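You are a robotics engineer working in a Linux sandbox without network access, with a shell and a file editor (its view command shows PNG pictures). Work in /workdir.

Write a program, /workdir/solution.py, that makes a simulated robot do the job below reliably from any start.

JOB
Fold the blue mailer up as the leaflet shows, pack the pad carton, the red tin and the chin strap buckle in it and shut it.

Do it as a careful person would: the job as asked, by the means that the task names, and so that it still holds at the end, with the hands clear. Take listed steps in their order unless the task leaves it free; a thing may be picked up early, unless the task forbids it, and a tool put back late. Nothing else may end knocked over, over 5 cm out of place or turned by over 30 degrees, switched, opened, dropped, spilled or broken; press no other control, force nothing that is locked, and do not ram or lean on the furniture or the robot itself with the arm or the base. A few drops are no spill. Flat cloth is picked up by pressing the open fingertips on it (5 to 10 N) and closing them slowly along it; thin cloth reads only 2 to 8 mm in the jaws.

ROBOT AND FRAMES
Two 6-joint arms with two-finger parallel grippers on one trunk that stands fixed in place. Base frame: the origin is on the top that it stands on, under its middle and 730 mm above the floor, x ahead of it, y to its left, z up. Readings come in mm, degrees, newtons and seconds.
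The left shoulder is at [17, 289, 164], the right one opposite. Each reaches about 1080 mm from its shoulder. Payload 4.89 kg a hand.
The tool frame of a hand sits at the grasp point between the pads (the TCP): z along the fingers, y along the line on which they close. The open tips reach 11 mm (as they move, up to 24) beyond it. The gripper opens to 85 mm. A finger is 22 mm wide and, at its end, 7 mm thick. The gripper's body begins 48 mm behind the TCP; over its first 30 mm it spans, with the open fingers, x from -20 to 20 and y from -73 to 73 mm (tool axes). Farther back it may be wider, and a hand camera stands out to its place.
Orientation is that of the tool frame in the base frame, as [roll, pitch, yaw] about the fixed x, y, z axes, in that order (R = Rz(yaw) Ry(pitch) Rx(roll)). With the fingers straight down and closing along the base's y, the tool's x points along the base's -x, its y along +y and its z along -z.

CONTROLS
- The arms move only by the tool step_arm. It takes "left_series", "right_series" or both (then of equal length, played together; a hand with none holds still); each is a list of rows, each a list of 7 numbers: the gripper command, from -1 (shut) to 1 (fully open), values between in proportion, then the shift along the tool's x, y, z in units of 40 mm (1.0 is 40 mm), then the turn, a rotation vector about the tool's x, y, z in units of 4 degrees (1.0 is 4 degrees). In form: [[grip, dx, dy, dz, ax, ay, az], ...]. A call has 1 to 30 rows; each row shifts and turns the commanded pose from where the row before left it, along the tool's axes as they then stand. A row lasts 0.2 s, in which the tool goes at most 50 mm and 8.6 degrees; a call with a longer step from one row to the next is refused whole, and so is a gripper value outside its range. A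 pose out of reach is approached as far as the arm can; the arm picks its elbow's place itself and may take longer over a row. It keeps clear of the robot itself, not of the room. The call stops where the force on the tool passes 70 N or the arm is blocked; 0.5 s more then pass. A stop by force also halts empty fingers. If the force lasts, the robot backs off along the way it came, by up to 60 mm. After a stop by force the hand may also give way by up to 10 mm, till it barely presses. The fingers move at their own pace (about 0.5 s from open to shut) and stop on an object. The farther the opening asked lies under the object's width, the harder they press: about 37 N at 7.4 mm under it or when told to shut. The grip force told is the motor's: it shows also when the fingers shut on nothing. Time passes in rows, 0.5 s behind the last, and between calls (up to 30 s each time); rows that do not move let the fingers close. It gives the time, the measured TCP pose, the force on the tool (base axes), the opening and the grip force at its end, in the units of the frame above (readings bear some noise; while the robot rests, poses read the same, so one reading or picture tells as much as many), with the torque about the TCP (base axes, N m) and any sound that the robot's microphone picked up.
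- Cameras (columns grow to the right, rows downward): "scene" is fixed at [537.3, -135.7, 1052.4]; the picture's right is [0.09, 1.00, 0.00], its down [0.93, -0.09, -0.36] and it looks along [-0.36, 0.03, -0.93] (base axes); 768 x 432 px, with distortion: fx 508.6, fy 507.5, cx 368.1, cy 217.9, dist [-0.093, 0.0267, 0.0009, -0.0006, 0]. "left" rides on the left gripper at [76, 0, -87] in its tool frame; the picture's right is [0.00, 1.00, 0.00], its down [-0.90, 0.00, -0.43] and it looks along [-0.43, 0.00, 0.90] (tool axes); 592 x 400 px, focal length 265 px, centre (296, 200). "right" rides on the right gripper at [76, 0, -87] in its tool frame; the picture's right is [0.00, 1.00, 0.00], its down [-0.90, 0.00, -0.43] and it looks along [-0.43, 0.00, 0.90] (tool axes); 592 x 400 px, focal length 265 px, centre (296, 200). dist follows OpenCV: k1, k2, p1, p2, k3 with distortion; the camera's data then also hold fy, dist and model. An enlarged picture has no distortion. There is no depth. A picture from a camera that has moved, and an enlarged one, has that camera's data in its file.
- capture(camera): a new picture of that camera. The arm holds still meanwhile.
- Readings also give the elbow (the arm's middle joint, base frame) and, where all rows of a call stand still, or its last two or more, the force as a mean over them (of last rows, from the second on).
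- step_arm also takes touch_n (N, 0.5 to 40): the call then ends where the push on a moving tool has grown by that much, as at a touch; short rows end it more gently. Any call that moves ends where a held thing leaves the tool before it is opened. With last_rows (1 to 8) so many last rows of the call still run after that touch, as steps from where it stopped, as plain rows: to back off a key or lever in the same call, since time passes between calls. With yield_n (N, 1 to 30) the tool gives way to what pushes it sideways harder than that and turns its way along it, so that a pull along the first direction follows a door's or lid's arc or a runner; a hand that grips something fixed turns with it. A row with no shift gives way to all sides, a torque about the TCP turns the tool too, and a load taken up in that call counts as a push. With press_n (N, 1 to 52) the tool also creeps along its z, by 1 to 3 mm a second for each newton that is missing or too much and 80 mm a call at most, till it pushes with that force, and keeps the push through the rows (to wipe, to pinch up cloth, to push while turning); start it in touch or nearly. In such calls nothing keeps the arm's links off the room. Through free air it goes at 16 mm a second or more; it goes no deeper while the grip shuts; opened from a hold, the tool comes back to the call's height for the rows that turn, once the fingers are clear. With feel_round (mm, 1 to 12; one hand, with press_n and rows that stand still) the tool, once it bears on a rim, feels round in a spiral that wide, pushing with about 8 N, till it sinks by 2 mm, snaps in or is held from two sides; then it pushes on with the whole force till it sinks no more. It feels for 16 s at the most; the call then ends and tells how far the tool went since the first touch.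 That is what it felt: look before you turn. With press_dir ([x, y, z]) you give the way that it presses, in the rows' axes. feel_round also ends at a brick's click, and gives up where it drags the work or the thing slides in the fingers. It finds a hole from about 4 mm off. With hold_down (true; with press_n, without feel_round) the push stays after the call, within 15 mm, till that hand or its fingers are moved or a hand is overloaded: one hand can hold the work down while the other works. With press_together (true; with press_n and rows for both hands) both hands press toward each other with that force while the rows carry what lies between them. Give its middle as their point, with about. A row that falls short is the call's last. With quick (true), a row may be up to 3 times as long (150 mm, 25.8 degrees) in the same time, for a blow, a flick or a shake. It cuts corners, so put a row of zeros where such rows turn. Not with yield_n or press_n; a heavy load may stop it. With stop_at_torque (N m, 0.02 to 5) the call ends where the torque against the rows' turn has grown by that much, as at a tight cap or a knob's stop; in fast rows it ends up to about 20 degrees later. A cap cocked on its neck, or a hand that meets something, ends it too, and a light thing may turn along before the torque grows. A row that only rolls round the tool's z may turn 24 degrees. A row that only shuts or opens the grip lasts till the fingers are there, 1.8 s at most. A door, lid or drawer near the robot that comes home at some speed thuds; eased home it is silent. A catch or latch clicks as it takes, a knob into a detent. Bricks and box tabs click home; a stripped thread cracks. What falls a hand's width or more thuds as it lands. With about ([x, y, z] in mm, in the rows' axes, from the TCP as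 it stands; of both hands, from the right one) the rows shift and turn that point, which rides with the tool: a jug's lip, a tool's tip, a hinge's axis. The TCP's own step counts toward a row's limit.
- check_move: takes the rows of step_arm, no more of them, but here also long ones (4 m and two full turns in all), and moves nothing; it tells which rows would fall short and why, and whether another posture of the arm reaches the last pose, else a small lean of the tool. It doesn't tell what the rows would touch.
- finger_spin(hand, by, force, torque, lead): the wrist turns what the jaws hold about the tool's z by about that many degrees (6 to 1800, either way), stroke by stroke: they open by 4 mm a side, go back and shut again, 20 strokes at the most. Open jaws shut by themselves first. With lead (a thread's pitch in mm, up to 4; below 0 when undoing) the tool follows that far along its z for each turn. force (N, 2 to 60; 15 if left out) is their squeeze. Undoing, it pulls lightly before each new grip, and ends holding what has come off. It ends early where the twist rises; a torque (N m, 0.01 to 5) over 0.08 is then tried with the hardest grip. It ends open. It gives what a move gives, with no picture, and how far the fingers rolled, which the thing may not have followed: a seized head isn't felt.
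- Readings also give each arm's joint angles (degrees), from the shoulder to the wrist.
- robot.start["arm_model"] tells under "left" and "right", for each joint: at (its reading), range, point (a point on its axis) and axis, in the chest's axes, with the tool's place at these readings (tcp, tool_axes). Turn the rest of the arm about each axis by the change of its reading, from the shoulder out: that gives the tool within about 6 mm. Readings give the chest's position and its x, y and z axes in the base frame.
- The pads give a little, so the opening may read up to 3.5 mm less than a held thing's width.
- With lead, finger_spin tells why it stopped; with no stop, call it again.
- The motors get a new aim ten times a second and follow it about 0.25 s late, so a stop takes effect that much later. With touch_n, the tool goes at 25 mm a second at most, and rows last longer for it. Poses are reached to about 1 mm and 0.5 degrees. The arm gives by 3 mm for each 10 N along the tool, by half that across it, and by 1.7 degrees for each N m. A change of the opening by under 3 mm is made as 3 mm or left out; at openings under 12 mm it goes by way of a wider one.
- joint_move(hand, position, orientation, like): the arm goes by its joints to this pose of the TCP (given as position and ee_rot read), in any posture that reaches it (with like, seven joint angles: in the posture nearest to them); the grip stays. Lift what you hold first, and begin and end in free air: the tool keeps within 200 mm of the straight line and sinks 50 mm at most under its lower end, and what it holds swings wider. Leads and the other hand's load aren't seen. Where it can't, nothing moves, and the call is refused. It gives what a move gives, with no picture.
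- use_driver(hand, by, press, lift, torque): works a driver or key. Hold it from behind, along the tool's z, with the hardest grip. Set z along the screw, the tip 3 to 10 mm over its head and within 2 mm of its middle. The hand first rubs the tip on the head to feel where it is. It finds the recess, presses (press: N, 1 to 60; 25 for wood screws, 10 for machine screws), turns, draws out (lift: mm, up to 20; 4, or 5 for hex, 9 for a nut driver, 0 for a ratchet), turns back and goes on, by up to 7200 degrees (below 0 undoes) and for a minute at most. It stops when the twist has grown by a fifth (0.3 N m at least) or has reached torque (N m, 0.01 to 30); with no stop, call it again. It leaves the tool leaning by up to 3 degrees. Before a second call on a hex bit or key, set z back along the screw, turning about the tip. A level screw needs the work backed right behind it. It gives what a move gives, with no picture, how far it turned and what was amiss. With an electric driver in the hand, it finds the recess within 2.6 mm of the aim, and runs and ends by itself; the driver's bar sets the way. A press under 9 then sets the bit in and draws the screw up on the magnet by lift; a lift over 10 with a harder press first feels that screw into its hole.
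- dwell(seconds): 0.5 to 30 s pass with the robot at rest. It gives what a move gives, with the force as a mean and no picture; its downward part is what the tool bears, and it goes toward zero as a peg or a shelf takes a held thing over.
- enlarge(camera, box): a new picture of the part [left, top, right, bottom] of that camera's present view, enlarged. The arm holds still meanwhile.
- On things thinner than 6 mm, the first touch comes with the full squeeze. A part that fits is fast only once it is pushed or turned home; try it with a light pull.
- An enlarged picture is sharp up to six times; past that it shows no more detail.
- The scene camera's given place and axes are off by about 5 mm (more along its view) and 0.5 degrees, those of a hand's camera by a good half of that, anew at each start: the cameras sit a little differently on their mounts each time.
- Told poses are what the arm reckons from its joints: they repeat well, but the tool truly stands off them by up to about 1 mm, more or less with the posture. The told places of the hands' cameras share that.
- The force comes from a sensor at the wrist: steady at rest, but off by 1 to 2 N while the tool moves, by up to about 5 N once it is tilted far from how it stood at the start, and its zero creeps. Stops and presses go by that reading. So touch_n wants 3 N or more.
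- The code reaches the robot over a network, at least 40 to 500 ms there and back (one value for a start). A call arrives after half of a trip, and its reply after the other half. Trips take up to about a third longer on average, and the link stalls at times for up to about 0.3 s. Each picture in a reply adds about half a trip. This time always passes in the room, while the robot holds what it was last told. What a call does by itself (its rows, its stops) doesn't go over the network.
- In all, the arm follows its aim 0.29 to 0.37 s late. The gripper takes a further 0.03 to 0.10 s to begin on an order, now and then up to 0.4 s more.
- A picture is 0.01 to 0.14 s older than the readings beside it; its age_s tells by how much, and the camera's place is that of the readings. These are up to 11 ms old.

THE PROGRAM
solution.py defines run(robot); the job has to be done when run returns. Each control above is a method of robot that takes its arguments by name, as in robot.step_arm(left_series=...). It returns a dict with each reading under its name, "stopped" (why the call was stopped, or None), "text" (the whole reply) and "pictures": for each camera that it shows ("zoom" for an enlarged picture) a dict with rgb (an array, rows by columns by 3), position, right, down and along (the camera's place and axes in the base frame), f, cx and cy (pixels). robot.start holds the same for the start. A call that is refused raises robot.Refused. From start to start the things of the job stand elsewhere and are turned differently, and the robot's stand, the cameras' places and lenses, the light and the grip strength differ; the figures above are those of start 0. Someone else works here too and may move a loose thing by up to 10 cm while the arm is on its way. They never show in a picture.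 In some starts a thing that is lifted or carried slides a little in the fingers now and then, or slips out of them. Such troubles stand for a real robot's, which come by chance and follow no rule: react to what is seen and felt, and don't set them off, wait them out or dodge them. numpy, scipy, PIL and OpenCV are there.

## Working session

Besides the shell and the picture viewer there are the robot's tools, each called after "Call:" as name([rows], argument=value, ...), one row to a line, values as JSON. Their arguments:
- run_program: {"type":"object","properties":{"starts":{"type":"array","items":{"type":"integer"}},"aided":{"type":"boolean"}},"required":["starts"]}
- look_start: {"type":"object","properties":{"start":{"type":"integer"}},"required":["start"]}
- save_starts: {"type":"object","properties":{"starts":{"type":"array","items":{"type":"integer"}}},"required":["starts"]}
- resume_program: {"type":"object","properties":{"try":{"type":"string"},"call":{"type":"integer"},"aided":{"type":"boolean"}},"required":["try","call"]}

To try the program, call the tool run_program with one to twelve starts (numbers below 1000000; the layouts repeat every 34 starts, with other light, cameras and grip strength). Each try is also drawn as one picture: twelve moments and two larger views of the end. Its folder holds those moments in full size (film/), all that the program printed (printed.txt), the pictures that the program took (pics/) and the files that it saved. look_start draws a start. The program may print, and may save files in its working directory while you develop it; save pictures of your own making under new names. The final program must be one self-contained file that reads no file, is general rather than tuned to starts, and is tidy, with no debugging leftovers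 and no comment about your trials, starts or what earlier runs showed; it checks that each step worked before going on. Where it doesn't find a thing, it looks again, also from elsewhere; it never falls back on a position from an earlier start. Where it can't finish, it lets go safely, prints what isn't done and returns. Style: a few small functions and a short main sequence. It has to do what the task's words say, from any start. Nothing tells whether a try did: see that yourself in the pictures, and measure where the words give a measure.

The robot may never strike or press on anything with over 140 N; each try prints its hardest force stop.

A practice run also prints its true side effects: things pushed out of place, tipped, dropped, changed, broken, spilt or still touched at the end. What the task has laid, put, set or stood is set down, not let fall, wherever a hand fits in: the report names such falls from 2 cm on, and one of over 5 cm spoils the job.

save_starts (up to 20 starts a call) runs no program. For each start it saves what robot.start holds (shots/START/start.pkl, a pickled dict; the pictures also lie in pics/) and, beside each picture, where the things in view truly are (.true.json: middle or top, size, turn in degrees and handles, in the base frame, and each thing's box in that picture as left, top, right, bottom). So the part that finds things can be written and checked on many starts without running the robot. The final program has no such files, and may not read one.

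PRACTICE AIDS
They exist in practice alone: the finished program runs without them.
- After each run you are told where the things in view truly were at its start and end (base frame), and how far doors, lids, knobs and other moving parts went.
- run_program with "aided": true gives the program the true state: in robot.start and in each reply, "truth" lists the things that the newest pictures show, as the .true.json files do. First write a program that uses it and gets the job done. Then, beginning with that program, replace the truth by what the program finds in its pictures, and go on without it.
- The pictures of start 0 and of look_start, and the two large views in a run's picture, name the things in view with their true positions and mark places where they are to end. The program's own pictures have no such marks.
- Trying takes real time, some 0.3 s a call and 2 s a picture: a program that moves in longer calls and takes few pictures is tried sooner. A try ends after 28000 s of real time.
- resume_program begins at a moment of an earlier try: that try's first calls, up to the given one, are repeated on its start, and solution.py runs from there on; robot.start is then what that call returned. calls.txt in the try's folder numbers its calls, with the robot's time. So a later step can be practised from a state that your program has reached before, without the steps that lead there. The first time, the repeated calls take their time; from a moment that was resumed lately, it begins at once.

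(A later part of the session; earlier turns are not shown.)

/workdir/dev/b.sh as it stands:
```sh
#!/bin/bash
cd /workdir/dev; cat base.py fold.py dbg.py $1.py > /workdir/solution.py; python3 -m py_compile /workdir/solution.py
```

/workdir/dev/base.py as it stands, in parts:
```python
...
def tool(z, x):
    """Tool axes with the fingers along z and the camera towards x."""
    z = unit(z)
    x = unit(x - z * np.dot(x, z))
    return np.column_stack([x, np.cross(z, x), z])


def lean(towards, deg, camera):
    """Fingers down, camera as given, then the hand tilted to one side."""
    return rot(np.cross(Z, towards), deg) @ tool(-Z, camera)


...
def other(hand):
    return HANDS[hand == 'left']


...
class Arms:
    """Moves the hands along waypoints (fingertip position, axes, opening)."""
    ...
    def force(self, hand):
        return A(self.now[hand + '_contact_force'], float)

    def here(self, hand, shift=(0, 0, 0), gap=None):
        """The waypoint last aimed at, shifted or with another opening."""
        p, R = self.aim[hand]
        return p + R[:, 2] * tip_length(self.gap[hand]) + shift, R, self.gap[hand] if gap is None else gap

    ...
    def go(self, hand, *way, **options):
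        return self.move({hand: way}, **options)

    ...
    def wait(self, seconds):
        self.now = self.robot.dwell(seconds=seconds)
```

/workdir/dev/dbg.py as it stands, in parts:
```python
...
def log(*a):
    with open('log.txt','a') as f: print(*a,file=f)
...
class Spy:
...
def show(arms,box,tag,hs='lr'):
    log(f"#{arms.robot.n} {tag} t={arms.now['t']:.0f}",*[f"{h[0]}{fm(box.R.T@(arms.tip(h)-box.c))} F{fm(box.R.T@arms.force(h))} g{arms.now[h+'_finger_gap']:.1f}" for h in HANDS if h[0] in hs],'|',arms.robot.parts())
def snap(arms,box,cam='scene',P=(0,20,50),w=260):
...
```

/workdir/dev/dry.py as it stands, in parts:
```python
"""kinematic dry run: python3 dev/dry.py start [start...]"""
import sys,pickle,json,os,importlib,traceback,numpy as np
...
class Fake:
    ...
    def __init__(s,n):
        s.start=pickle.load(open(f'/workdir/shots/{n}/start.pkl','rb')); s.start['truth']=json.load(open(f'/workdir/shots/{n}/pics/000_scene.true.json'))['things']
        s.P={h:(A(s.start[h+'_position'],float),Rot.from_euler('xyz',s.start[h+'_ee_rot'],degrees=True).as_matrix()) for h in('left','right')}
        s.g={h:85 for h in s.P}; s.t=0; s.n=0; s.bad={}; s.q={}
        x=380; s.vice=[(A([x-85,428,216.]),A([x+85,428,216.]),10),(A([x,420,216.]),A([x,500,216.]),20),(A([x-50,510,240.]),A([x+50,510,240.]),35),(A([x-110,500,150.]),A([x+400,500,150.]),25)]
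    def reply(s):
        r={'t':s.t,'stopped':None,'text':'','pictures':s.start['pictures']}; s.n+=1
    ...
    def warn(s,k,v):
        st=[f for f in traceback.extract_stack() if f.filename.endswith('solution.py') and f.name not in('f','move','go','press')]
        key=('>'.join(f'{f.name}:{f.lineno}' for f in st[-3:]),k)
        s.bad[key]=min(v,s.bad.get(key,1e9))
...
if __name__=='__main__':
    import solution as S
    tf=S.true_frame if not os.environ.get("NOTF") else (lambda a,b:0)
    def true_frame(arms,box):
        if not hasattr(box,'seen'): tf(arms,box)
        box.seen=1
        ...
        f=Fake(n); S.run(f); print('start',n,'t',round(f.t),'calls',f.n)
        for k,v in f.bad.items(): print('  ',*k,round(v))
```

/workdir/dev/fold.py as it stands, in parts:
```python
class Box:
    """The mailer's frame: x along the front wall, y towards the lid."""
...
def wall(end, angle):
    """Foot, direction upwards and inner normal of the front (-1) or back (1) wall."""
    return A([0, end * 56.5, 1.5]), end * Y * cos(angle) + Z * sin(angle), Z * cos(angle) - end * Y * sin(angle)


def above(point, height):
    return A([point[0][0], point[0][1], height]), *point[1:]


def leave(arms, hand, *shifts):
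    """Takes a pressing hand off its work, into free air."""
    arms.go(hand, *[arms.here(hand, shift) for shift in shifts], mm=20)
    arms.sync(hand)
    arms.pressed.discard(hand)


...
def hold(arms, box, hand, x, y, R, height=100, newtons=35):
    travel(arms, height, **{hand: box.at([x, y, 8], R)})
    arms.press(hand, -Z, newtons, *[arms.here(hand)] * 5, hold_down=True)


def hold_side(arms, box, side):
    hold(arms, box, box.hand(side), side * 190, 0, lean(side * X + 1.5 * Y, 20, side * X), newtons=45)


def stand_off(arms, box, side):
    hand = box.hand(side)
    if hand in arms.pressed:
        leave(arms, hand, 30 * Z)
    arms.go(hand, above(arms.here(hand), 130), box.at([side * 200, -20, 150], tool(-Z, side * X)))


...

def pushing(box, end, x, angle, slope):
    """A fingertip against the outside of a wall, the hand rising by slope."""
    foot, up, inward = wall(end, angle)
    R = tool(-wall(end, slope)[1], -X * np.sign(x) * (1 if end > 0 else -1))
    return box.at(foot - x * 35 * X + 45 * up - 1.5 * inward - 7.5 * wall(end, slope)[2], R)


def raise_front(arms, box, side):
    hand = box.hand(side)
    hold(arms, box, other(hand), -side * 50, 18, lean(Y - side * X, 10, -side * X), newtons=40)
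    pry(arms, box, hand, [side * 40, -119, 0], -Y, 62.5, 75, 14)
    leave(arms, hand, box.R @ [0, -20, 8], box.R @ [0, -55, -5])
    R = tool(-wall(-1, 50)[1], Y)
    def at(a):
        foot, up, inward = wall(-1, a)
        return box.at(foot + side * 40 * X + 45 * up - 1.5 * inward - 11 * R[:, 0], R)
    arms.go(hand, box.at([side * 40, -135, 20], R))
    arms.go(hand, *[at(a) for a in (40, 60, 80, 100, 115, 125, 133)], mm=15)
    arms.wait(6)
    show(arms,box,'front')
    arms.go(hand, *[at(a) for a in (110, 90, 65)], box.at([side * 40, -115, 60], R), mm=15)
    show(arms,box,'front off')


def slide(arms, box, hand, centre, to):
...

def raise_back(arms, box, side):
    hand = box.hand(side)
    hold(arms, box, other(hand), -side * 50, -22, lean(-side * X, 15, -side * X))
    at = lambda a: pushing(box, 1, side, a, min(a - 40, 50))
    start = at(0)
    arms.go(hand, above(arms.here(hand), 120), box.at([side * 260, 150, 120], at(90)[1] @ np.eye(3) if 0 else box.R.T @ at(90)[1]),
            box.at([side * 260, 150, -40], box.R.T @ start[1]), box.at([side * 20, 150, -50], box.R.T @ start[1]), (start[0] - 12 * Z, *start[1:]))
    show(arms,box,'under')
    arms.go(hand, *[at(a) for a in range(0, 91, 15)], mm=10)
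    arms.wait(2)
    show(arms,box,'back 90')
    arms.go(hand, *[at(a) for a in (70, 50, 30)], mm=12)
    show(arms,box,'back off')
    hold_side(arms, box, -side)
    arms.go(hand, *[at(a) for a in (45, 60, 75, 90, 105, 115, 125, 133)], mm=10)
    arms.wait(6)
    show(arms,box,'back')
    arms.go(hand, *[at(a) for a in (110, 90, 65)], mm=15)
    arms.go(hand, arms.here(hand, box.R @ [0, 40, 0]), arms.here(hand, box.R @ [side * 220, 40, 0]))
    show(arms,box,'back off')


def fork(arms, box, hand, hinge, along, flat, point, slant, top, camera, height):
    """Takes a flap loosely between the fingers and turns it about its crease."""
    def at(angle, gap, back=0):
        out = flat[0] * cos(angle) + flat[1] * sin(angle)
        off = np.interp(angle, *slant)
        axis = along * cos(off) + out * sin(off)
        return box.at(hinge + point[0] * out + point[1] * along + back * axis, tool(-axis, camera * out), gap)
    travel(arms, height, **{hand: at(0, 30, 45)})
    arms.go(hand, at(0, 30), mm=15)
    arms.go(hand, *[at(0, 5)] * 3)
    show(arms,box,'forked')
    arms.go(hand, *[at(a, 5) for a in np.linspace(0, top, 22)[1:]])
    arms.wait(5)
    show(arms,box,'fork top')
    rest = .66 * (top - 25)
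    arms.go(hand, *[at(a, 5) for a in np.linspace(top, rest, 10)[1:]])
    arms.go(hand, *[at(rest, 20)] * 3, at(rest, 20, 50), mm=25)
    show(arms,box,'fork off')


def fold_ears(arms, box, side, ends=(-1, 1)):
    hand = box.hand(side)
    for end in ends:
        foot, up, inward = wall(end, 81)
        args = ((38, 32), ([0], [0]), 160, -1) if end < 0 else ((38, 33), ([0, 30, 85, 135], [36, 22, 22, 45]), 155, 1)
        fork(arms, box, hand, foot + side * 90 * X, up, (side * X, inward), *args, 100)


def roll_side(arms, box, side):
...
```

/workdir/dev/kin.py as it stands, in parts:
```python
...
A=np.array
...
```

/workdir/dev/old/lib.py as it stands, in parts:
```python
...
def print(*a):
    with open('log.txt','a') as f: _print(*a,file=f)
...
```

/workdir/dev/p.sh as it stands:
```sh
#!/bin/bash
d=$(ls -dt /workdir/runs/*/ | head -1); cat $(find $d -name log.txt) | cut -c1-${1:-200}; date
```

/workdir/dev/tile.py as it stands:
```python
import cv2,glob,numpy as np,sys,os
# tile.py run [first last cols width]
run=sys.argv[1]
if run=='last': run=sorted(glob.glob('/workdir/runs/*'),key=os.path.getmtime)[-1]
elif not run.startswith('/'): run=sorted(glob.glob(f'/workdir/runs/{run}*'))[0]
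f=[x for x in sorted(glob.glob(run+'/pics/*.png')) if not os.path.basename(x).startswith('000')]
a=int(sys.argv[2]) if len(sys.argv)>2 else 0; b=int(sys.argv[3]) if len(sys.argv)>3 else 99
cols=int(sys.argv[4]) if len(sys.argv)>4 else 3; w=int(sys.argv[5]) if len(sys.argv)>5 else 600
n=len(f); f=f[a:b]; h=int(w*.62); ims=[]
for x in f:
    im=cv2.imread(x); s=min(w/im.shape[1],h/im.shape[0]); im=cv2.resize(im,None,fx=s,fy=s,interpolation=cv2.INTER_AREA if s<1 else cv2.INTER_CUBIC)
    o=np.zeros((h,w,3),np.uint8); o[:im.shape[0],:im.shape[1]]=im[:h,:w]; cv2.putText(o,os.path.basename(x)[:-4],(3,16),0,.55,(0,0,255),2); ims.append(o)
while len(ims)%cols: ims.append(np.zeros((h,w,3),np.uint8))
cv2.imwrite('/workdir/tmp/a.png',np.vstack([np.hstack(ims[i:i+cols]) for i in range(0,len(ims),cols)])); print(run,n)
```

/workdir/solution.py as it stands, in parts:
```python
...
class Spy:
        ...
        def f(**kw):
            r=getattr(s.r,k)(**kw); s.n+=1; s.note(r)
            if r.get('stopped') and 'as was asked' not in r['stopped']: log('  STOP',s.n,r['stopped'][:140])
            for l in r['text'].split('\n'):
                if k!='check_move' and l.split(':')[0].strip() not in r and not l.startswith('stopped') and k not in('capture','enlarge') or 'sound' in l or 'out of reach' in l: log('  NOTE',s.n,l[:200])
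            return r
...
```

```bash
cd /workdir; python3 - <<'EOF'
s=open('dev/fold.py').read()
a=s.index("def pushing("); b=s.index("def raise_front")
s=s[:a]+s[b:]
a=s.index("def raise_back("); b=s.index("def fork")
s=s[:a]+'''def raise_back(arms, box):
    hand = box.hand(1)
    def at(angle, x, back=0):
        foot, up, inward = wall(1, angle)
        _, axis, upper = wall(1, min(angle - 40, 50))
        reach = np.interp(angle, [0, 50], [85, 45])
        return box.at(foot + x * X + reach * up - (1.5 + back) * inward - 7.5 * upper, tool(-axis, X))
    hold(arms, box, other(hand), -50, -22, lean(-X, 15, -X))
    arms.go(hand, above(arms.here(hand), 130), box.at([260, 150, 130], tool(-Z, X)),
            box.at([260, 170, -20], tool(-wall(1, -10)[1], X)), at(0, 200, 45), at(0, 50, 45), at(0, 50, 15))
    show(arms,box,'under')
    arms.go(hand, *[at(a, 50 - a / 2) for a in range(0, 91, 15)], mm=10)
    arms.wait(2)
    show(arms,box,'back 90')
    arms.go(hand, *[at(a, 5) for a in (70, 50, 30)], at(30, -40), mm=12)
    show(arms,box,'back off')
    hold_side(arms, box, -1)
    arms.go(hand, *[at(a, -40) for a in (45, 60, 75, 90, 105, 115, 125, 133)], mm=10)
    arms.wait(6)
    show(arms,box,'back')
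    arms.go(hand, *[at(a, -40) for a in (110, 90, 65)], mm=15)
    arms.go(hand, at(65, -40, 40), at(90, 220, 70))
    show(arms,box,'back off')


'''+s[b:]
s=s.replace("box.at([side * 200, -20, 150], tool(-Z, side * X)))","(A([270, -140 - side * np.sign(-box.R[1, 0]) * 0 + (230 if hand == 'left' else -150), 170.]), box.R @ tool(-Z, side * X), 0))")
s=s.replace("-140 - side * np.sign(-box.R[1, 0]) * 0 + (230 if hand == 'left' else -150), 170.]","150 if hand == 'left' else -330, 170.]").replace("(A([270, 150 if","(A([250 if hand == 'left' else 400, 150 if")
open('dev/fold.py','w').write(s)
s=open('dev/dry.py').read()
s=s.replace("(A([x-110,500,150.]),A([x+400,500,150.]),25)]","(A([x-110,500,150.]),A([x+400,500,150.]),25)]\n        s.vice=[(a+[E-350,dy,0],b+[E-350,dy,0],r) for a,b,r in s.vice for dy in(0,-50)]").replace("LIM=","E=float(os.environ.get('EDGE',350))\nLIM=").replace("    import solution as S\n","    import solution as S\n    S.EDGE=E\n")
open('dev/dry.py','w').write(s)
EOF
cat > dev/e6.py <<'EOF'
EDGE=350
def run(robot):
    robot=Spy(robot); arms=Arms(robot); box=Box((0,0),90); true_frame(arms,box)
    raise_front(arms,box,-1)
    stand_off(arms,box,1); true_frame(arms,box)
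    slide(arms,box,'right',(EDGE-115,-140),-65); true_frame(arms,box)
    raise_back(arms,box); true_frame(arms,box)
    fold_ears(arms,box,1)
    stand_off(arms,box,-1); hold_side(arms,box,1); true_frame(arms,box)
    fold_ears(arms,box,-1)
    stand_off(arms,box,-1); snap(arms,box); true_frame(arms,box)
    roll_side(arms,box,-1)
    snap(arms,box,'left');snap(arms,box,'right')
    log('real',time.time()-robot.t0)
EOF
dev/b.sh e6; python3 dev/dry.py 0;  EDGE=400 python3 dev/dry.py 0
```

```text
start 0 t 298 calls 118
   run:390>slide:257 right q3 1
   run:390>slide:257 right self (1, 5) 27
   run:390>slide:257 right self (2, 1) 8
   raise_back:269>hold:197>travel:191 arms (5, 6) 1
   raise_back:269>hold:197>travel:191 arms (9, 6) 1
   raise_back:269>hold:197>travel:193 arms (9, 6) 4
   run:391>raise_back:269>hold:198 arms (9, 6) 11
   run:391>raise_back:270 arms (5, 6) 20
   run:391>raise_back:270 arms (9, 7) 17
   run:391>raise_back:270 arms (9, 0) 13
   run:391>raise_back:273 arms (9, 0) 15
   hold:197>travel:188>leave:180 arms (9, 0) 21
   hold_side:202>hold:197>travel:191 arms (9, 0) -1
   fold_ears:312>fork:294>travel:191 right self (1, 3) 14
   fold_ears:312>fork:294>travel:193 right self (1, 3) 13
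   run:392>fold_ears:312>fork:295 right q3 0
   run:392>fold_ears:312>fork:295 right self (1, 3) 18
   run:392>fold_ears:312>fork:295 right self (0, 0) 3
   run:392>fold_ears:312>fork:296 right q3 0
   run:392>fold_ears:312>fork:296 right self (0, 0) 3
   run:392>fold_ears:312>fork:298 right q3 1
   run:392>fold_ears:312>fork:298 right self (0, 0) 4
   run:392>fold_ears:312>fork:298 right self (2, 1) 6
   run:392>fold_ears:312>fork:302 right q3 4
   run:392>fold_ears:312>fork:302 right self (2, 1) 19
   run:392>fold_ears:312>fork:303 right q3 5
   run:392>fold_ears:312>fork:303 right self (2, 1) 27
   fold_ears:312>fork:294>travel:191 left pole (4, 1) -9
   fold_ears:312>fork:294>travel:191 left q6 -3
   fold_ears:312>fork:294>travel:191 left jump -352
   fold_ears:312>fork:294>travel:193 left q6 2
   fold_ears:312>fork:294>travel:193 left pole (4, 1) -9
   run:394>fold_ears:312>fork:295 left q6 1
   run:394>fold_ears:312>fork:295 left pole (4, 1) -7
   run:394>fold_ears:312>fork:296 left q6 1
   run:394>fold_ears:312>fork:296 left pole (4, 1) -4
   run:394>fold_ears:312>fork:298 left q6 -3
   run:394>fold_ears:312>fork:298 left pole (4, 1) -2
   run:394>fold_ears:312>fork:298 left jump -352
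   run:394>fold_ears:312>fork:303 left pole (4, 1) 22
   run:394>fold_ears:312>fork:298 arms (5, 4) -10
   run:394>fold_ears:312>fork:302 arms (5, 4) -7
   roll_side:318>pry:216>travel:191 left q6 5
   roll_side:318>pry:216>travel:193 left q6 5
   run:396>roll_side:318>pry:217 left q6 5
   run:396>roll_side:318>pry:218 left q6 5
   run:396>roll_side:318>pry:223 left q6 2
   run:396>roll_side:322>leave:180 left q6 2
start 0 t 298 calls 118
   run:390>slide:257 right self (2, 1) 26
   run:390>slide:257 right q3 5
   raise_back:269>hold:197>travel:191 arms (5, 6) 1
   raise_back:269>hold:197>travel:191 arms (9, 6) 1
   raise_back:269>hold:197>travel:193 arms (9, 6) 4
   run:391>raise_back:269>hold:198 arms (9, 6) 11
   run:391>raise_back:270 arms (5, 6) 20
   run:391>raise_back:270 arms (9, 7) 17
   run:391>raise_back:270 arms (9, 0) -2
   run:391>raise_back:273 arms (9, 0) -2
   run:391>raise_back:276 arms (5, 0) 14
   hold:197>travel:188>leave:180 arms (5, 0) 11
   hold:197>travel:188>leave:180 arms (9, 0) 4
   hold_side:202>hold:197>travel:191 arms (9, 0) -20
   run:392>fold_ears:312>fork:295 right q3 3
   run:392>fold_ears:312>fork:295 right self (2, 1) 19
   run:392>fold_ears:312>fork:296 right q3 3
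   run:392>fold_ears:312>fork:296 right self (2, 1) 19
   run:392>fold_ears:312>fork:298 right q3 4
   run:392>fold_ears:312>fork:298 right self (2, 1) 21
   fold_ears:312>fork:294>travel:191 left q6 -4
   fold_ears:312>fork:294>travel:191 left jump -352
   fold_ears:312>fork:294>travel:193 left q6 -4
   run:394>fold_ears:312>fork:295 left q6 -5
   run:394>fold_ears:312>fork:296 left q6 -5
   run:394>fold_ears:312>fork:298 left jump -356
   run:394>fold_ears:312>fork:298 left q6 -1
   run:394>fold_ears:312>fork:298 arms (5, 4) -9
   run:394>fold_ears:312>fork:302 arms (5, 4) -6
```

```bash
cd /workdir; python3 - <<'EOF'
s=open('dev/dry.py').read()
s=s.replace("""        for k,v in f.bad.items(): print('  ',*k,round(v))""","""        B={}
        for (w,k),v in f.bad.items():
            if v<B.get(k,(1e9,))[0]: B[k]=(v,w)
        for k,(v,w) in B.items(): print('  ',k,round(v),w)""")
s=s.replace("for f in st[-3:])","for f in st[:3])")
open('dev/dry.py','w').write(s)
s=open('dev/fold.py').read()
s=s.replace("[0, 50], [85, 45]","[0, 50], [62, 45]").replace("50 - a / 2","40 - a / 2.5").replace("at(0, 50, 45), at(0, 50, 15)","at(0, 40, 45), at(0, 40, 15)")
s=s.replace("    hold(arms, box, other(hand), -50, -22, lean(-X, 15, -X))\n    arms.go(hand, above(arms.here(hand), 130), box.at([260, 150, 130], tool(-Z, X)),\n            box.at(","    arms.go(hand, above(arms.here(hand), 130), box.at([220, 120, 130], tool(-Z, X)))\n    hold(arms, box, other(hand), -50, -22, lean(-X, 15, -X))\n    arms.go(hand, box.at(")
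s=s.replace("box.R @ tool(-Z, side * X), 0))","DOWN, 0))").replace("(A([250 if hand == 'left' else 400, 150 if hand == 'left' else -330, 170.])","(A([270 if hand == 'left' else 400, 190 if hand == 'left' else -300, 170.])")
open('dev/fold.py','w').write(s)
EOF
sed -i 's/(EDGE-115,-140),-65/(EDGE-80,float(__import__("os").environ.get("YY",-60))),float(__import__("os").environ.get("YAW",-72))/' dev/e6.py; dev/b.sh e6; python3 dev/dry.py 0;  EDGE=400 python3 dev/dry.py 0; grep -n "" solution.py | sed -n '250,335p'
```

```text
start 0 t 296 calls 118
   arms (9, 1) 25 run:391>raise_back:278>hold_side:202
   left self (2, 1) 34 run:394>fold_ears:312>fork:295
   left vice (3, 1) 23 run:394>fold_ears:312>fork:298
   arms (5, 4) 14 run:394>fold_ears:312>fork:298
start 0 t 297 calls 118
   arms (9, 1) -9 run:391>raise_back:278>hold_side:202
   arms (5, 4) 13 run:394>fold_ears:312>fork:298
250:    arms.go(hand, grasp(30, 0), grasp(30, 0), grasp(30, 0))
251:    show(arms,box,'gripped')
252:    way = [grasp(30, 0)]
253:    yaws = np.linspace(box.yaw, to, 2 + int(abs(to - box.yaw) / 20))
254:    for yaw in yaws:
255:        box.place(centre, yaw)
256:        way.append(grasp(30, 0))
257:    arms.go(hand, *way, mm=25, deg=6)
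258:    show(arms,box,'turned')
259:    arms.go(hand, grasp(30, 30), grasp(30, 30), grasp(30, 30), grasp(110, 30))
260:
261:
262:def raise_back(arms, box):
263:    hand = box.hand(1)
264:    def at(angle, x, back=0):
265:        foot, up, inward = wall(1, angle)
266:        _, axis, upper = wall(1, min(angle - 40, 50))
267:        reach = np.interp(angle, [0, 50], [62, 45])
268:        return box.at(foot + x * X + reach * up - (1.5 + back) * inward - 7.5 * upper, tool(-axis, X))
269:    arms.go(hand, above(arms.here(hand), 130), box.at([220, 120, 130], tool(-Z, X)))
270:    hold(arms, box, other(hand), -50, -22, lean(-X, 15, -X))
271:    arms.go(hand, box.at([260, 170, -20], tool(-wall(1, -10)[1], X)), at(0, 200, 45), at(0, 40, 45), at(0, 40, 15))
272:    show(arms,box,'under')
273:    arms.go(hand, *[at(a, 40 - a / 2.5) for a in range(0, 91, 15)], mm=10)
274:    arms.wait(2)
275:    show(arms,box,'back 90')
276:    arms.go(hand, *[at(a, 5) for a in (70, 50, 30)], at(30, -40), mm=12)
277:    show(arms,box,'back off')
278:    hold_side(arms, box, -1)
279:    arms.go(hand, *[at(a, -40) for a in (45, 60, 75, 90, 105, 115, 125, 133)], mm=10)
280:    arms.wait(6)
281:    show(arms,box,'back')
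282:    arms.go(hand, *[at(a, -40) for a in (110, 90, 65)], mm=15)
283:    arms.go(hand, at(65, -40, 40), at(90, 220, 70))
284:    show(arms,box,'back off')
285:
286:
287:def fork(arms, box, hand, hinge, along, flat, point, slant, top, camera, height):
288:    """Takes a flap loosely between the fingers and turns it about its crease."""
289:    def at(angle, gap, back=0):
290:        out = flat[0] * cos(angle) + flat[1] * sin(angle)
291:        off = np.interp(angle, *slant)
292:        axis = along * cos(off) + out * sin(off)
293:        return box.at(hinge + point[0] * out + point[1] * along + back * axis, tool(-axis, camera * out), gap)
294:    travel(arms, height, **{hand: at(0, 30, 45)})
295:    arms.go(hand, at(0, 30), mm=15)
296:    arms.go(hand, *[at(0, 5)] * 3)
297:    show(arms,box,'forked')
298:    arms.go(hand, *[at(a, 5) for a in np.linspace(0, top, 22)[1:]])
299:    arms.wait(5)
300:    show(arms,box,'fork top')
301:    rest = .66 * (top - 25)
302:    arms.go(hand, *[at(a, 5) for a in np.linspace(top, rest, 10)[1:]])
303:    arms.go(hand, *[at(rest, 20)] * 3, at(rest, 20, 50), mm=25)
304:    show(arms,box,'fork off')
305:
306:
307:def fold_ears(arms, box, side, ends=(-1, 1)):
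308:    hand = box.hand(side)
309:    for end in ends:
310:        foot, up, inward = wall(end, 81)
311:        args = ((38, 32), ([0], [0]), 160, -1) if end < 0 else ((38, 33), ([0, 30, 85, 135], [36, 22, 22, 45]), 155, 1)
312:        fork(arms, box, hand, foot + side * 90 * X, up, (side * X, inward), *args, 100)
313:
314:
315:def roll_side(arms, box, side):
316:    hand = box.hand(side)
317:    hold(arms, box, other(hand), -side * 48, -8, lean(-side * X, 15, -side * X))
318:    pry(arms, box, hand, [side * 225, 0, 0], side * X, 132, 90, 8)
319:    arms.wait(2)
320:    show(arms,box,'side up')
321:    snap(arms,box)
322:    leave(arms, hand, box.R @ [side * 25, 0, 8], box.R @ [side * 90, 0, 0])
323:    R = tool(-Z, -Y)
324:    at = lambda x, z, gap: box.at([side * x, 0, z], R, gap)
325:    arms.go(hand, at(245, 135, 45), at(245, 85, 45))
326:    show(arms,box,'side off')
327:    arms.go(hand, at(120, 85, 45), mm=15); show(arms,box,'push')
328:    arms.go(hand, at(76, 80, 45), mm=8); show(arms,box,'push'); snap(arms,box)
329:    arms.go(hand, at(76, 50, 45), mm=5); show(arms,box,'down')
330:    arms.go(hand, at(76, 25, 45), mm=5); show(arms,box,'down')
331:    for gap in (35, 25, 15, 8, 0):
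332:        arms.go(hand, *[at(min(90, 97 - gap / 2), 25, gap)] * 3); show(arms,box,'pinch')
333:    snap(arms,box)
334:    arms.go(hand, *[at(90, 25, 30)] * 3); show(arms,box,'open')
335:    arms.go(hand, at(90, 100, 30), mm=20); show(arms,box,'off')
```

```bash
cd /workdir; python3 - <<'EOF'
s=open('dev/fold.py').read()
s=s.replace("""        _, axis, upper = wall(1, min(angle - 40, 50))
        reach = np.interp(angle, [0, 50], [62, 45])
        return box.at(foot + x * X + reach * up - (1.5 + back) * inward - 7.5 * upper, tool(-axis, X))
""","""        R = tool(-wall(1, min(angle - 47, 50))[1] - .55 * X, X)
        reach = np.interp(angle, [0, 50], [62, 45])
        return box.at(*against(foot + x * X + reach * up - (1.5 + back) * inward, inward, R))
""")
s=s.replace("def above(","""def against(point, push, R):
    \"\"\"The place of shut fingertips whose foremost corner or edge lies on a point.\"\"\"
    return point - R[:, :2] @ (np.clip(push @ R[:, :2] * 20, -1, 1) * [11, 7.5]), R


def above(""")
s=s.replace("box.at([260, 170, -20], tool(-wall(1, -10)[1], X))","box.at([260, 170, -20], tool(-wall(1, -10)[1] - .55 * X, X))")
s=s.replace("lean(side * X + 1.5 * Y, 20, side * X)","lean(side * X + 1.5 * Y, 24 if side > 0 else 20, side * X)").replace("[36, 22, 22, 45]","[36, 22, 22, 43]")
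open('dev/fold.py','w').write(s)
EOF
dev/b.sh e6; python3 dev/dry.py 0;  EDGE=400 python3 dev/dry.py 0
```

```text
start 0 t 298 calls 118
   left self (2, 1) 34 run:399>fold_ears:317>fork:300
   left vice (3, 1) 23 run:399>fold_ears:317>fork:303
   arms (5, 4) 24 run:399>fold_ears:317>fork:303
start 0 t 298 calls 118
   arms (5, 4) 24 run:399>fold_ears:317>fork:303
```

Call:
run_program(starts=[0], aided=true)

```text
start 0: the program ran to its end; ended at 303 s after 118 calls; force stops 0; side effects: spares box is still touched; picture: runs/018_start0/film.png
truly, at the start (base frame, mm): blue mailer middle [175.0, -87.0, 2.0], turned 60.0 degrees; pad carton middle [214.0, -429.0, 9.0], turned 128.0 degrees; blue mailer inside top [171.0, -85.0, 3.0], turned 60.0 degrees; red tin middle [255.0, 253.0, 9.0], turned 139.0 degrees; chin strap buckle middle [161.0, 295.0, 8.0], turned -29.0 degrees; vice screw bar middle [380.0, 428.0, 216.0], turned to -0.0 degrees (shut 0.0, open 200.0); blue mailer right inner wall middle [272.0, 81.0, 2.0], turned to 0.0 degrees (shut 90.0, open 0.0); blue mailer right front ear middle [307.0, -31.0, 2.0], turned to -0.0 degrees (shut 90.0, open 0.0); blue mailer right wall top middle [255.0, 51.0, 2.0], turned to 0.0 degrees (shut 90.0, open 0.0); vice jaw middle [380.0, 502.0, 240.0], slid to -0.0 (shut 0.0, open 80.0); blue mailer right outer wall middle [237.0, 21.0, 2.0], turned to -0.0 degrees (shut 90.0, open 0.0)
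truly, at the end (base frame, mm): blue mailer middle [269.0, -62.0, 2.0], turned -72.0 degrees; pad carton middle [214.0, -429.0, 9.0], turned 128.0 degrees; blue mailer inside top [273.0, -60.0, 3.0], turned -72.0 degrees; red tin middle [255.0, 253.0, 9.0], turned 139.0 degrees; chin strap buckle middle [161.0, 295.0, 8.0], turned -29.0 degrees; blue mailer right front ear middle [260.0, -160.0, 37.0], turned to 89.4 degrees (shut 90.0, open 0.0); blue mailer left inner wall middle [236.0, 41.0, 76.0], turned to 64.3 degrees (shut 90.0, open 0.0); blue mailer right back ear middle [341.0, -135.0, 39.0], turned to 85.7 degrees (shut 90.0, open 0.0); blue mailer right outer wall middle [308.0, -180.0, 2.0], turned to 0.2 degrees (shut 90.0, open 0.0); blue mailer front wall middle [208.0, -82.0, 32.0], turned to 75.1 degrees (shut 90.0, open 0.0); blue mailer left wall top middle [228.0, 64.0, 55.0], turned to 27.0 degrees (shut 90.0, open 0.0); blue mailer back wall middle [335.0, -40.0, 31.0], turned to 66.7 degrees (shut 90.0, open 0.0); blue mailer left front ear middle [203.0, 11.0, 37.0], turned to 89.6 degrees (shut 90.0, open 0.0); blue mailer left back ear middle [284.0, 40.0, 39.0], turned to 85.9 degrees (shut 90.0, open 0.0); blue mailer left outer wall middle [234.0, 45.0, 27.0], turned to 52.2 degrees (shut 90.0, open 0.0); blue mailer right wall top middle [319.0, -213.0, 2.0], turned to -1.0 degrees (shut 90.0, open 0.0)
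truly, parts that move: vice screw bar turns from 0 (shut) to 200 (open) degrees: -0 at the start, -0 to -0 on the way, -0 at the end; blue mailer right inner wall turns from 90 (shut) to 0 (open) degrees: 0 at the start, 0 to 6.1 on the way, 1.1 at the end; blue mailer right front ear turns from 90 (shut) to 0 (open) degrees: -0 at the start, -0 to 154.5 on the way, 89.4 at the end; blue mailer right wall top turns from 90 (shut) to 0 (open) degrees: 0 at the start, -1.2 to 3.7 on the way, -1 at the end; vice jaw slides from 0 (shut) to 80 (open) mm: -0 at the start, -0 to -0 on the way, -0 at the end; blue mailer right outer wall turns from 90 (shut) to 0 (open) degrees: -0 at the start, -13.1 to 2.7 on the way, 0.2 at the end; blue mailer back wall turns from 90 (shut) to 0 (open) degrees: -0 at the start, -0 to 130.8 on the way, 66.7 at the end; blue mailer right back ear turns from 90 (shut) to 0 (open) degrees: 0 at the start, 0 to 153 on the way, 85.7 at the end
```

```bash
cd /workdir; dev/p.sh 230 | sed -E 's/ (l|r)[IT]=-?1\b//g; s/ tilt 0//'; python3 dev/tile.py last 0 9 3 640
```

```text
#7 edge t=16 l[50.7 17.6 3.0] F[3.5 10.3 41.3] g0.0 r[-39.9 -130.4 0.2] F[-3.0 -14.8 0.6] g0.0 | M[175.0 -87.0 2.0] 60.0 
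#12 pry 75 t=22 l[50.5 17.9 3.0] F[3.2 11.3 41.3] g0.0 r[-39.9 -80.5 62.5] F[-3.0 -5.3 9.8] g0.0 | M[174.0 -87.0 2.0] 59.0 F=77
#16 front t=36 l[50.4 17.4 3.0] F[2.5 9.6 41.3] g0.0 r[-39.4 -35.5 28.9] F[1.6 -2.7 1.0] g0.0 | M[174.0 -87.0 2.0] 59.0 F=131
#17 front off t=38 l[50.1 17.3 3.0] F[2.3 9.4 41.1] g0.0 r[-39.7 -115.0 60.4] F[1.0 0.1 -1.3] g0.0 | M[174.0 -87.0 2.0] 59.0 F=76
#23 gripped t=52 l[287.0 59.3 170.1] F[-0.6 1.0 0.3] g0.0 r[-30.1 -63.0 30.1] F[0.2 -0.1 -1.2] g2.7 | M[174.0 -87.0 2.0] 59.0 F=77
#25 turned t=60 l[-237.0 78.0 170.1] F[-0.6 -1.1 0.0] g0.0 r[-29.9 -62.7 30.3] F[-0.1 -0.5 -0.4] g2.7 | M[270.0 -61.0 2.0] -72.0 tilt 1 F=78
#31 under t=80 l[-49.9 -21.9 4.8] F[-7.3 -3.0 36.5] g0.0 r[30.5 115.7 -25.3] F[-4.8 2.0 -6.5] g0.0 | M[270.0 -62.0 2.0] -72.0 F=76
#33 back 90 t=88 l[-49.7 -21.8 4.8] F[-6.9 -3.0 35.4] g0.0 r[-4.9 68.5 44.2] F[0.8 4.1 -4.9] g0.0 | M[270.0 -62.0 2.0] -72.0 B=84 F=76
#34 back off t=91 l[-49.6 -21.7 4.8] F[-6.4 -2.9 35.2] g0.0 r[-49.3 105.1 15.8] F[-2.3 1.9 -5.4] g0.0 | M[270.0 -62.0 2.0] -72.0 B=40 F=76
#40 back t=108 l[-189.6 0.2 3.9] F[-4.8 -8.4 43.2] g0.0 r[-48.9 37.0 34.3] F[-0.1 3.4 0.4] g0.0 | M[270.0 -62.0 2.0] -72.0 B=131 F=76
#42 back off t=112 l[-189.5 0.3 3.9] F[-5.7 -7.5 43.4] g0.0 r[211.4 137.4 43.5] F[-0.8 1.3 -3.0] g0.0 | M[270.0 -62.0 2.0] -72.0
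#46 forked t=123 l[-190.5 0.7 3.9] F[-5.0 -7.3 43.4] g0.0 r[127.9 -60.9 32.5] F[0.1 -0.0 -1.6] g6.0 | M[270.0 -62.0 2.0] -72.0 F=78 rFE=4
#49 fork top t=138 l[-190.3 0.8 3.9] F[-4.3 -7.2 43.1] g0.0 r[55.2 -46.2 35.1] F[-1.3 6.8 -0.9] g4.8 | M[270.0 -62.0 4.0] -72.0 tilt 2 B=72 F=78 lI=3 lO=-7 lT=2 rFE=154 rO=2
#51 fork off t=144 l[-190.2 0.8 3.9] F[-4.3 -7.0 42.8] g0.0 r[90.9 -32.4 87.8] F[-0.6 -0.5 -1.9] g20.1 | M[270.0 -63.0 2.0] -72.0 F=76 rFE=90 rO=1
#55 forked t=153 l[-190.3 1.1 3.9] F[-3.7 -7.0 43.0] g0.0 r[127.8 62.0 33.4] F[-1.1 1.2 -2.3] g6.0 | M[270.0 -63.0 2.0] -72.0 rBE=3 rFE=90 rO=1
#58 fork top t=168 l[-190.1 1.2 3.9] F[-3.7 -6.4 42.5] g0.0 r[54.1 44.4 36.6] F[-5.6 -4.6 -0.9] g3.9 | M[269.0 -62.0 8.0] -72.0 tilt 3 B=76 lI=6 lO=-13 lT=4 lid=-16 rBE=153 rFE=90 rO=3
#60 fork off t=175 l[-190.1 1.3 3.9] F[-1.8 -7.1 43.1] g0.0 r[94.6 11.9 89.0] F[-0.2 1.0 -0.5] g20.1 | M[268.0 -63.0 2.0] -73.0 lid=-5 rBE=86 rFE=90 rO=1
#69 forked t=195 l[-128.9 -62.1 33.1] F[-0.9 -0.5 -0.6] g6.0 r[190.0 5.3 4.8] F[-3.4 -8.2 43.4] g0.0 | M[269.0 -63.0 2.0] -73.0 F=78 lFE=3 rBE=86 rFE=90
#72 fork top t=211 l[-55.3 -47.2 35.0] F[-0.1 6.9 0.2] g5.1 r[190.2 5.6 4.7] F[-3.3 -7.6 43.7] g0.0 | M[269.0 -64.0 5.0] -73.0 tilt 2 B=66 F=78 lFE=154 lO=2 rBE=86 rFE=90 rI=3 rO=-7 rT=2
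#74 fork off t=218 l[-91.7 -32.7 87.8] F[-0.3 -0.7 -1.2] g20.1 r[190.3 5.6 4.8] F[-2.9 -7.0 43.3] g0.0 | M[270.0 -63.0 2.0] -73.0 F=76 lFE=89 rBE=86 rFE=90 rO=-1
#78 forked t=226 l[-127.9 62.3 33.8] F[-0.3 -0.7 -0.3] g6.0 r[190.4 5.8 4.9] F[-2.9 -6.4 42.8] g0.0 | M[270.0 -63.0 2.0] -73.0 lBE=2 lFE=89 rBE=86 rFE=90
#81 fork top t=241 l[-53.7 45.9 36.3] F[5.3 -5.0 0.0] g3.9 r[190.4 6.2 4.9] F[-3.0 -5.6 42.9] g0.0 | M[270.0 -64.0 8.0] -73.0 tilt 3 B=76 F=76 lBE=154 lFE=89 lO=2 lid=-18 rBE=86 rI=6 rO=-13 rT=4
#83 fork off t=248 l[-94.4 13.0 89.8] F[-1.9 -0.1 -0.5] g20.1 r[190.4 6.3 4.8] F[-2.1 -5.4 42.9] g0.0 | M[268.0 -64.0 2.0] -72.0 lBE=86 lFE=89 lid=-7 rBE=86 rFE=90
#85 snap M[268.0 -64.0 2.0] -72.0 B=66 F=76 lBE=86 rBE=86 rFE=90
#93 edge t=265 l[-235.2 0.7 -0.3] F[-6.2 -0.1 1.5] g0.0 r[48.8 -7.8 5.0] F[-0.9 -7.7 36.2] g0.0 | M[268.0 -64.0 2.0] -72.0 B=66 F=76 lFE=89 rBE=86 rFE=90
#99 pry 90 t=274 l[-97.3 0.2 125.5] F[-2.1 -0.0 -0.5] g0.0 r[48.7 -7.2 5.0] F[-0.7 -6.6 36.2] g0.0 | M[269.0 -64.0 2.0] -72.0 B=66 F=76 lFE=89 lI=7 lO=86 lT=10 rBE=86 rFE=89
#100 side up t=276 l[-97.4 0.4 125.6] F[-2.2 -0.1 -0.2] g0.0 r[48.7 -7.1 5.0] F[-0.1 -6.5 35.8] g0.0 | M[269.0 -64.0 2.0] -72.0 B=66 F=76 lFE=89 lI=7 lO=86 lT=10 rBE=86 rFE=89
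#101 snap M[269.0 -64.0 2.0] -72.0 B=66 F=76 lFE=89 lI=7 lO=86 lT=10 rBE=86 rFE=89
#103 side off t=282 l[-245.0 -0.3 86.0] F[-0.3 -0.7 0.1] g45.3 r[48.7 -6.8 5.0] F[-0.2 -6.2 36.0] g0.0 | M[269.0 -64.0 2.0] -72.0 B=66 F=76 lFE=89 lT=3 rBE=86 rFE=89
#104 push t=284 l[-120.9 0.2 85.8] F[-1.9 -1.0 -0.5] g45.3 r[48.7 -6.8 5.0] F[-0.5 -5.3 35.5] g0.0 | M[269.0 -64.0 2.0] -72.0 B=66 F=76 lBE=88 lFE=89 lI=14 lO=81 lT=31 rBE=86 rFE=89
#105 push t=286 l[-76.7 0.7 80.9] F[-2.3 -0.8 0.3] g45.6 r[48.8 -6.5 4.9] F[-0.7 -5.5 35.4] g0.0 | M[269.0 -64.0 2.0] -72.0 B=66 F=76 lBE=104 lFE=107 lI=20 lO=94 lT=46 rBE=86 rFE=89
#106 snap M[269.0 -64.0 2.0] -72.0 B=66 F=76 lBE=104 lFE=107 lI=20 lO=94 lT=46 rBE=86 rFE=89
#107 down t=288 l[-75.2 0.7 54.3] F[1.0 -3.4 8.4] g46.5 r[48.8 -6.5 4.9] F[-0.4 -5.1 35.7] g0.0 | M[269.0 -64.0 2.0] -72.0 B=66 F=76 lBE=106 lFE=112 lI=64 lO=95 lT=47 rBE=86 rFE=89
#108 down t=291 l[-73.5 0.9 33.8] F[4.5 -4.2 18.0] g51.6 r[48.7 -6.4 4.9] F[-0.6 -5.0 35.0] g0.0 | M[269.0 -64.0 2.0] -72.0 B=66 F=75 lBE=89 lFE=90 lI=106 lO=89 lT=30 rBE=86 rFE=89
#109 pinch t=292 l[-73.8 1.1 34.5] F[15.0 -2.1 12.8] g50.4 r[48.7 -6.3 4.9] F[-1.1 -5.0 35.2] g0.0 | M[269.0 -64.0 2.0] -72.0 B=66 F=75 lBE=89 lFE=90 lI=108 lO=89 lT=29 rBE=86 rFE=89
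#110 pinch t=294 l[-76.7 1.3 39.5] F[17.3 -4.6 25.2] g44.1 r[48.6 -6.4 5.0] F[-2.5 -4.1 35.3] g0.0 | M[269.0 -63.0 2.0] -72.0 B=66 F=75 lBE=89 lFE=90 lI=109 lO=89 lT=29 rBE=86 rFE=89
#111 pinch t=296 l[-83.2 1.1 46.4] F[3.4 -6.6 47.9] g26.1 r[48.5 -6.0 5.0] F[-3.2 -2.6 34.8] g0.0 | M[269.0 -63.0 1.0] -72.0 B=66 F=75 lBE=89 lFE=90 lI=109 lO=89 lT=29 rBE=86 rFE=89
#112 pinch t=298 l[-83.1 1.2 46.4] F[3.2 -5.7 48.9] g26.1 r[48.5 -6.0 5.0] F[-2.5 -3.1 35.3] g0.0 | M[269.0 -63.0 1.0] -72.0 B=66 F=75 lBE=89 lFE=90 lI=109 lO=89 lT=29 rBE=86 rFE=89
#113 pinch t=299 l[-83.2 1.3 46.4] F[3.0 -5.6 48.4] g26.1 r[48.5 -6.0 5.0] F[-3.0 -3.0 34.8] g0.0 | M[269.0 -63.0 1.0] -72.0 B=66 F=75 lBE=89 lFE=90 lI=109 lO=89 lT=29 rBE=86 rFE=89
#114 snap M[269.0 -63.0 1.0] -72.0 B=67 F=75 lBE=89 lFE=90 lI=109 lO=89 lT=29 rBE=86 rFE=89
#115 open t=301 l[-82.3 2.1 41.9] F[11.4 -3.3 36.5] g32.7 r[48.4 -5.8 5.0] F[-3.0 -2.8 35.1] g0.0 | M[269.0 -62.0 2.0] -72.0 B=67 F=75 lBE=89 lFE=90 lI=108 lO=89 lT=29 rBE=86 rFE=89
#116 off t=303 l[-91.3 0.7 100.6] F[0.0 -0.9 -0.8] g29.7 r[47.5 -5.7 5.0] F[-5.5 -2.3 34.7] g0.0 | M[269.0 -62.0 2.0] -72.0 B=67 F=75 lBE=86 lFE=90 lI=64 lO=52 lT=27 rBE=86 rFE=89
#117 snap M[269.0 -62.0 2.0] -72.0 B=67 F=75 lBE=86 lFE=90 lI=64 lO=52 lT=27 rBE=86 rFE=89
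#118 snap M[269.0 -62.0 2.0] -72.0 B=67 F=75 lBE=86 lFE=90 lI=64 lO=52 lT=27 rBE=86 rFE=89
real 387.7085590362549
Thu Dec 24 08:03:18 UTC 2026
/workdir/runs/018_start0 6
```

View /workdir/tmp/a.png

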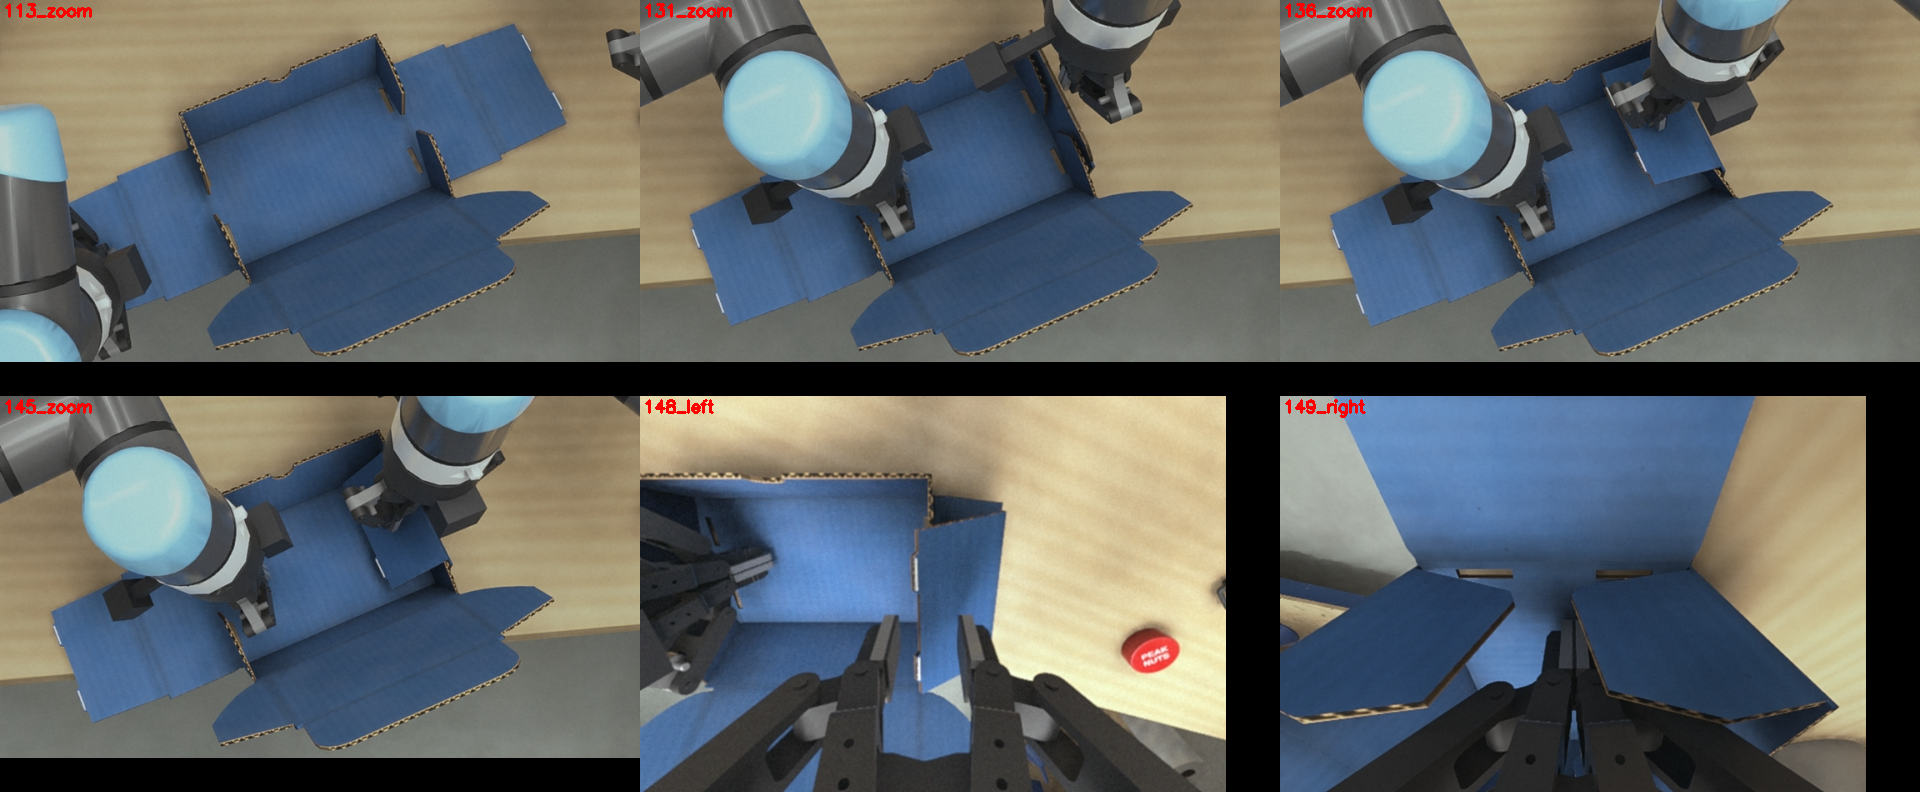

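```bash
cd /workdir; cat > dev/p.sh <<'EOF'
#!/bin/bash
d=$(ls -dt /workdir/runs/*/ | head -1); cat $(find $d -name log.txt) | sed -E 's/ (l|r)[ITOW]=-?1\b//g; s/ tilt 0//; s/ g0\.0//g; s/\.0( |\])/\1/g' | cut -c1-${1:-220}; basename $d; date
EOF
cat > dev/e7.py <<'EOF'
def run(robot):
    robot=Spy(robot); arms=Arms(robot); box=Box((174,-87),59.3); hand='right'; side=-1
    arms.pressed={'left','right'}
    leave(arms, hand, box.R @ [0, -20, 8], box.R @ [0, -55, -5])
    R = tool(-wall(-1, 55)[1], Y)
    def at(a):
        foot, up, inward = wall(-1, a)
        return box.at(*against(foot + side * 40 * X + 48 * up - 1.5 * inward,inward,R))
    arms.go(hand, box.at([side * 40, -135, 20], R))
    arms.go(hand, *[at(a) for a in (40, 60, 80, 100, 115, 125, 133)], mm=15)
    show(arms,box,'133','r')
    for a in (138,143,148,153,158):
        arms.go(hand,at(a),at(a),at(a)); show(arms,box,str(a),'r')
        if arms.force(hand)[2]>18: break
    arms.wait(6); show(arms,box,'held','r'); snap(arms,box)
    arms.go(hand, *[at(a) for a in (130,110, 90, 65)], box.at([side * 40, -115, 60], R), mm=15)
    show(arms,box,'front off','r')
EOF
dev/b.sh e7
```

```text
(no output)
```

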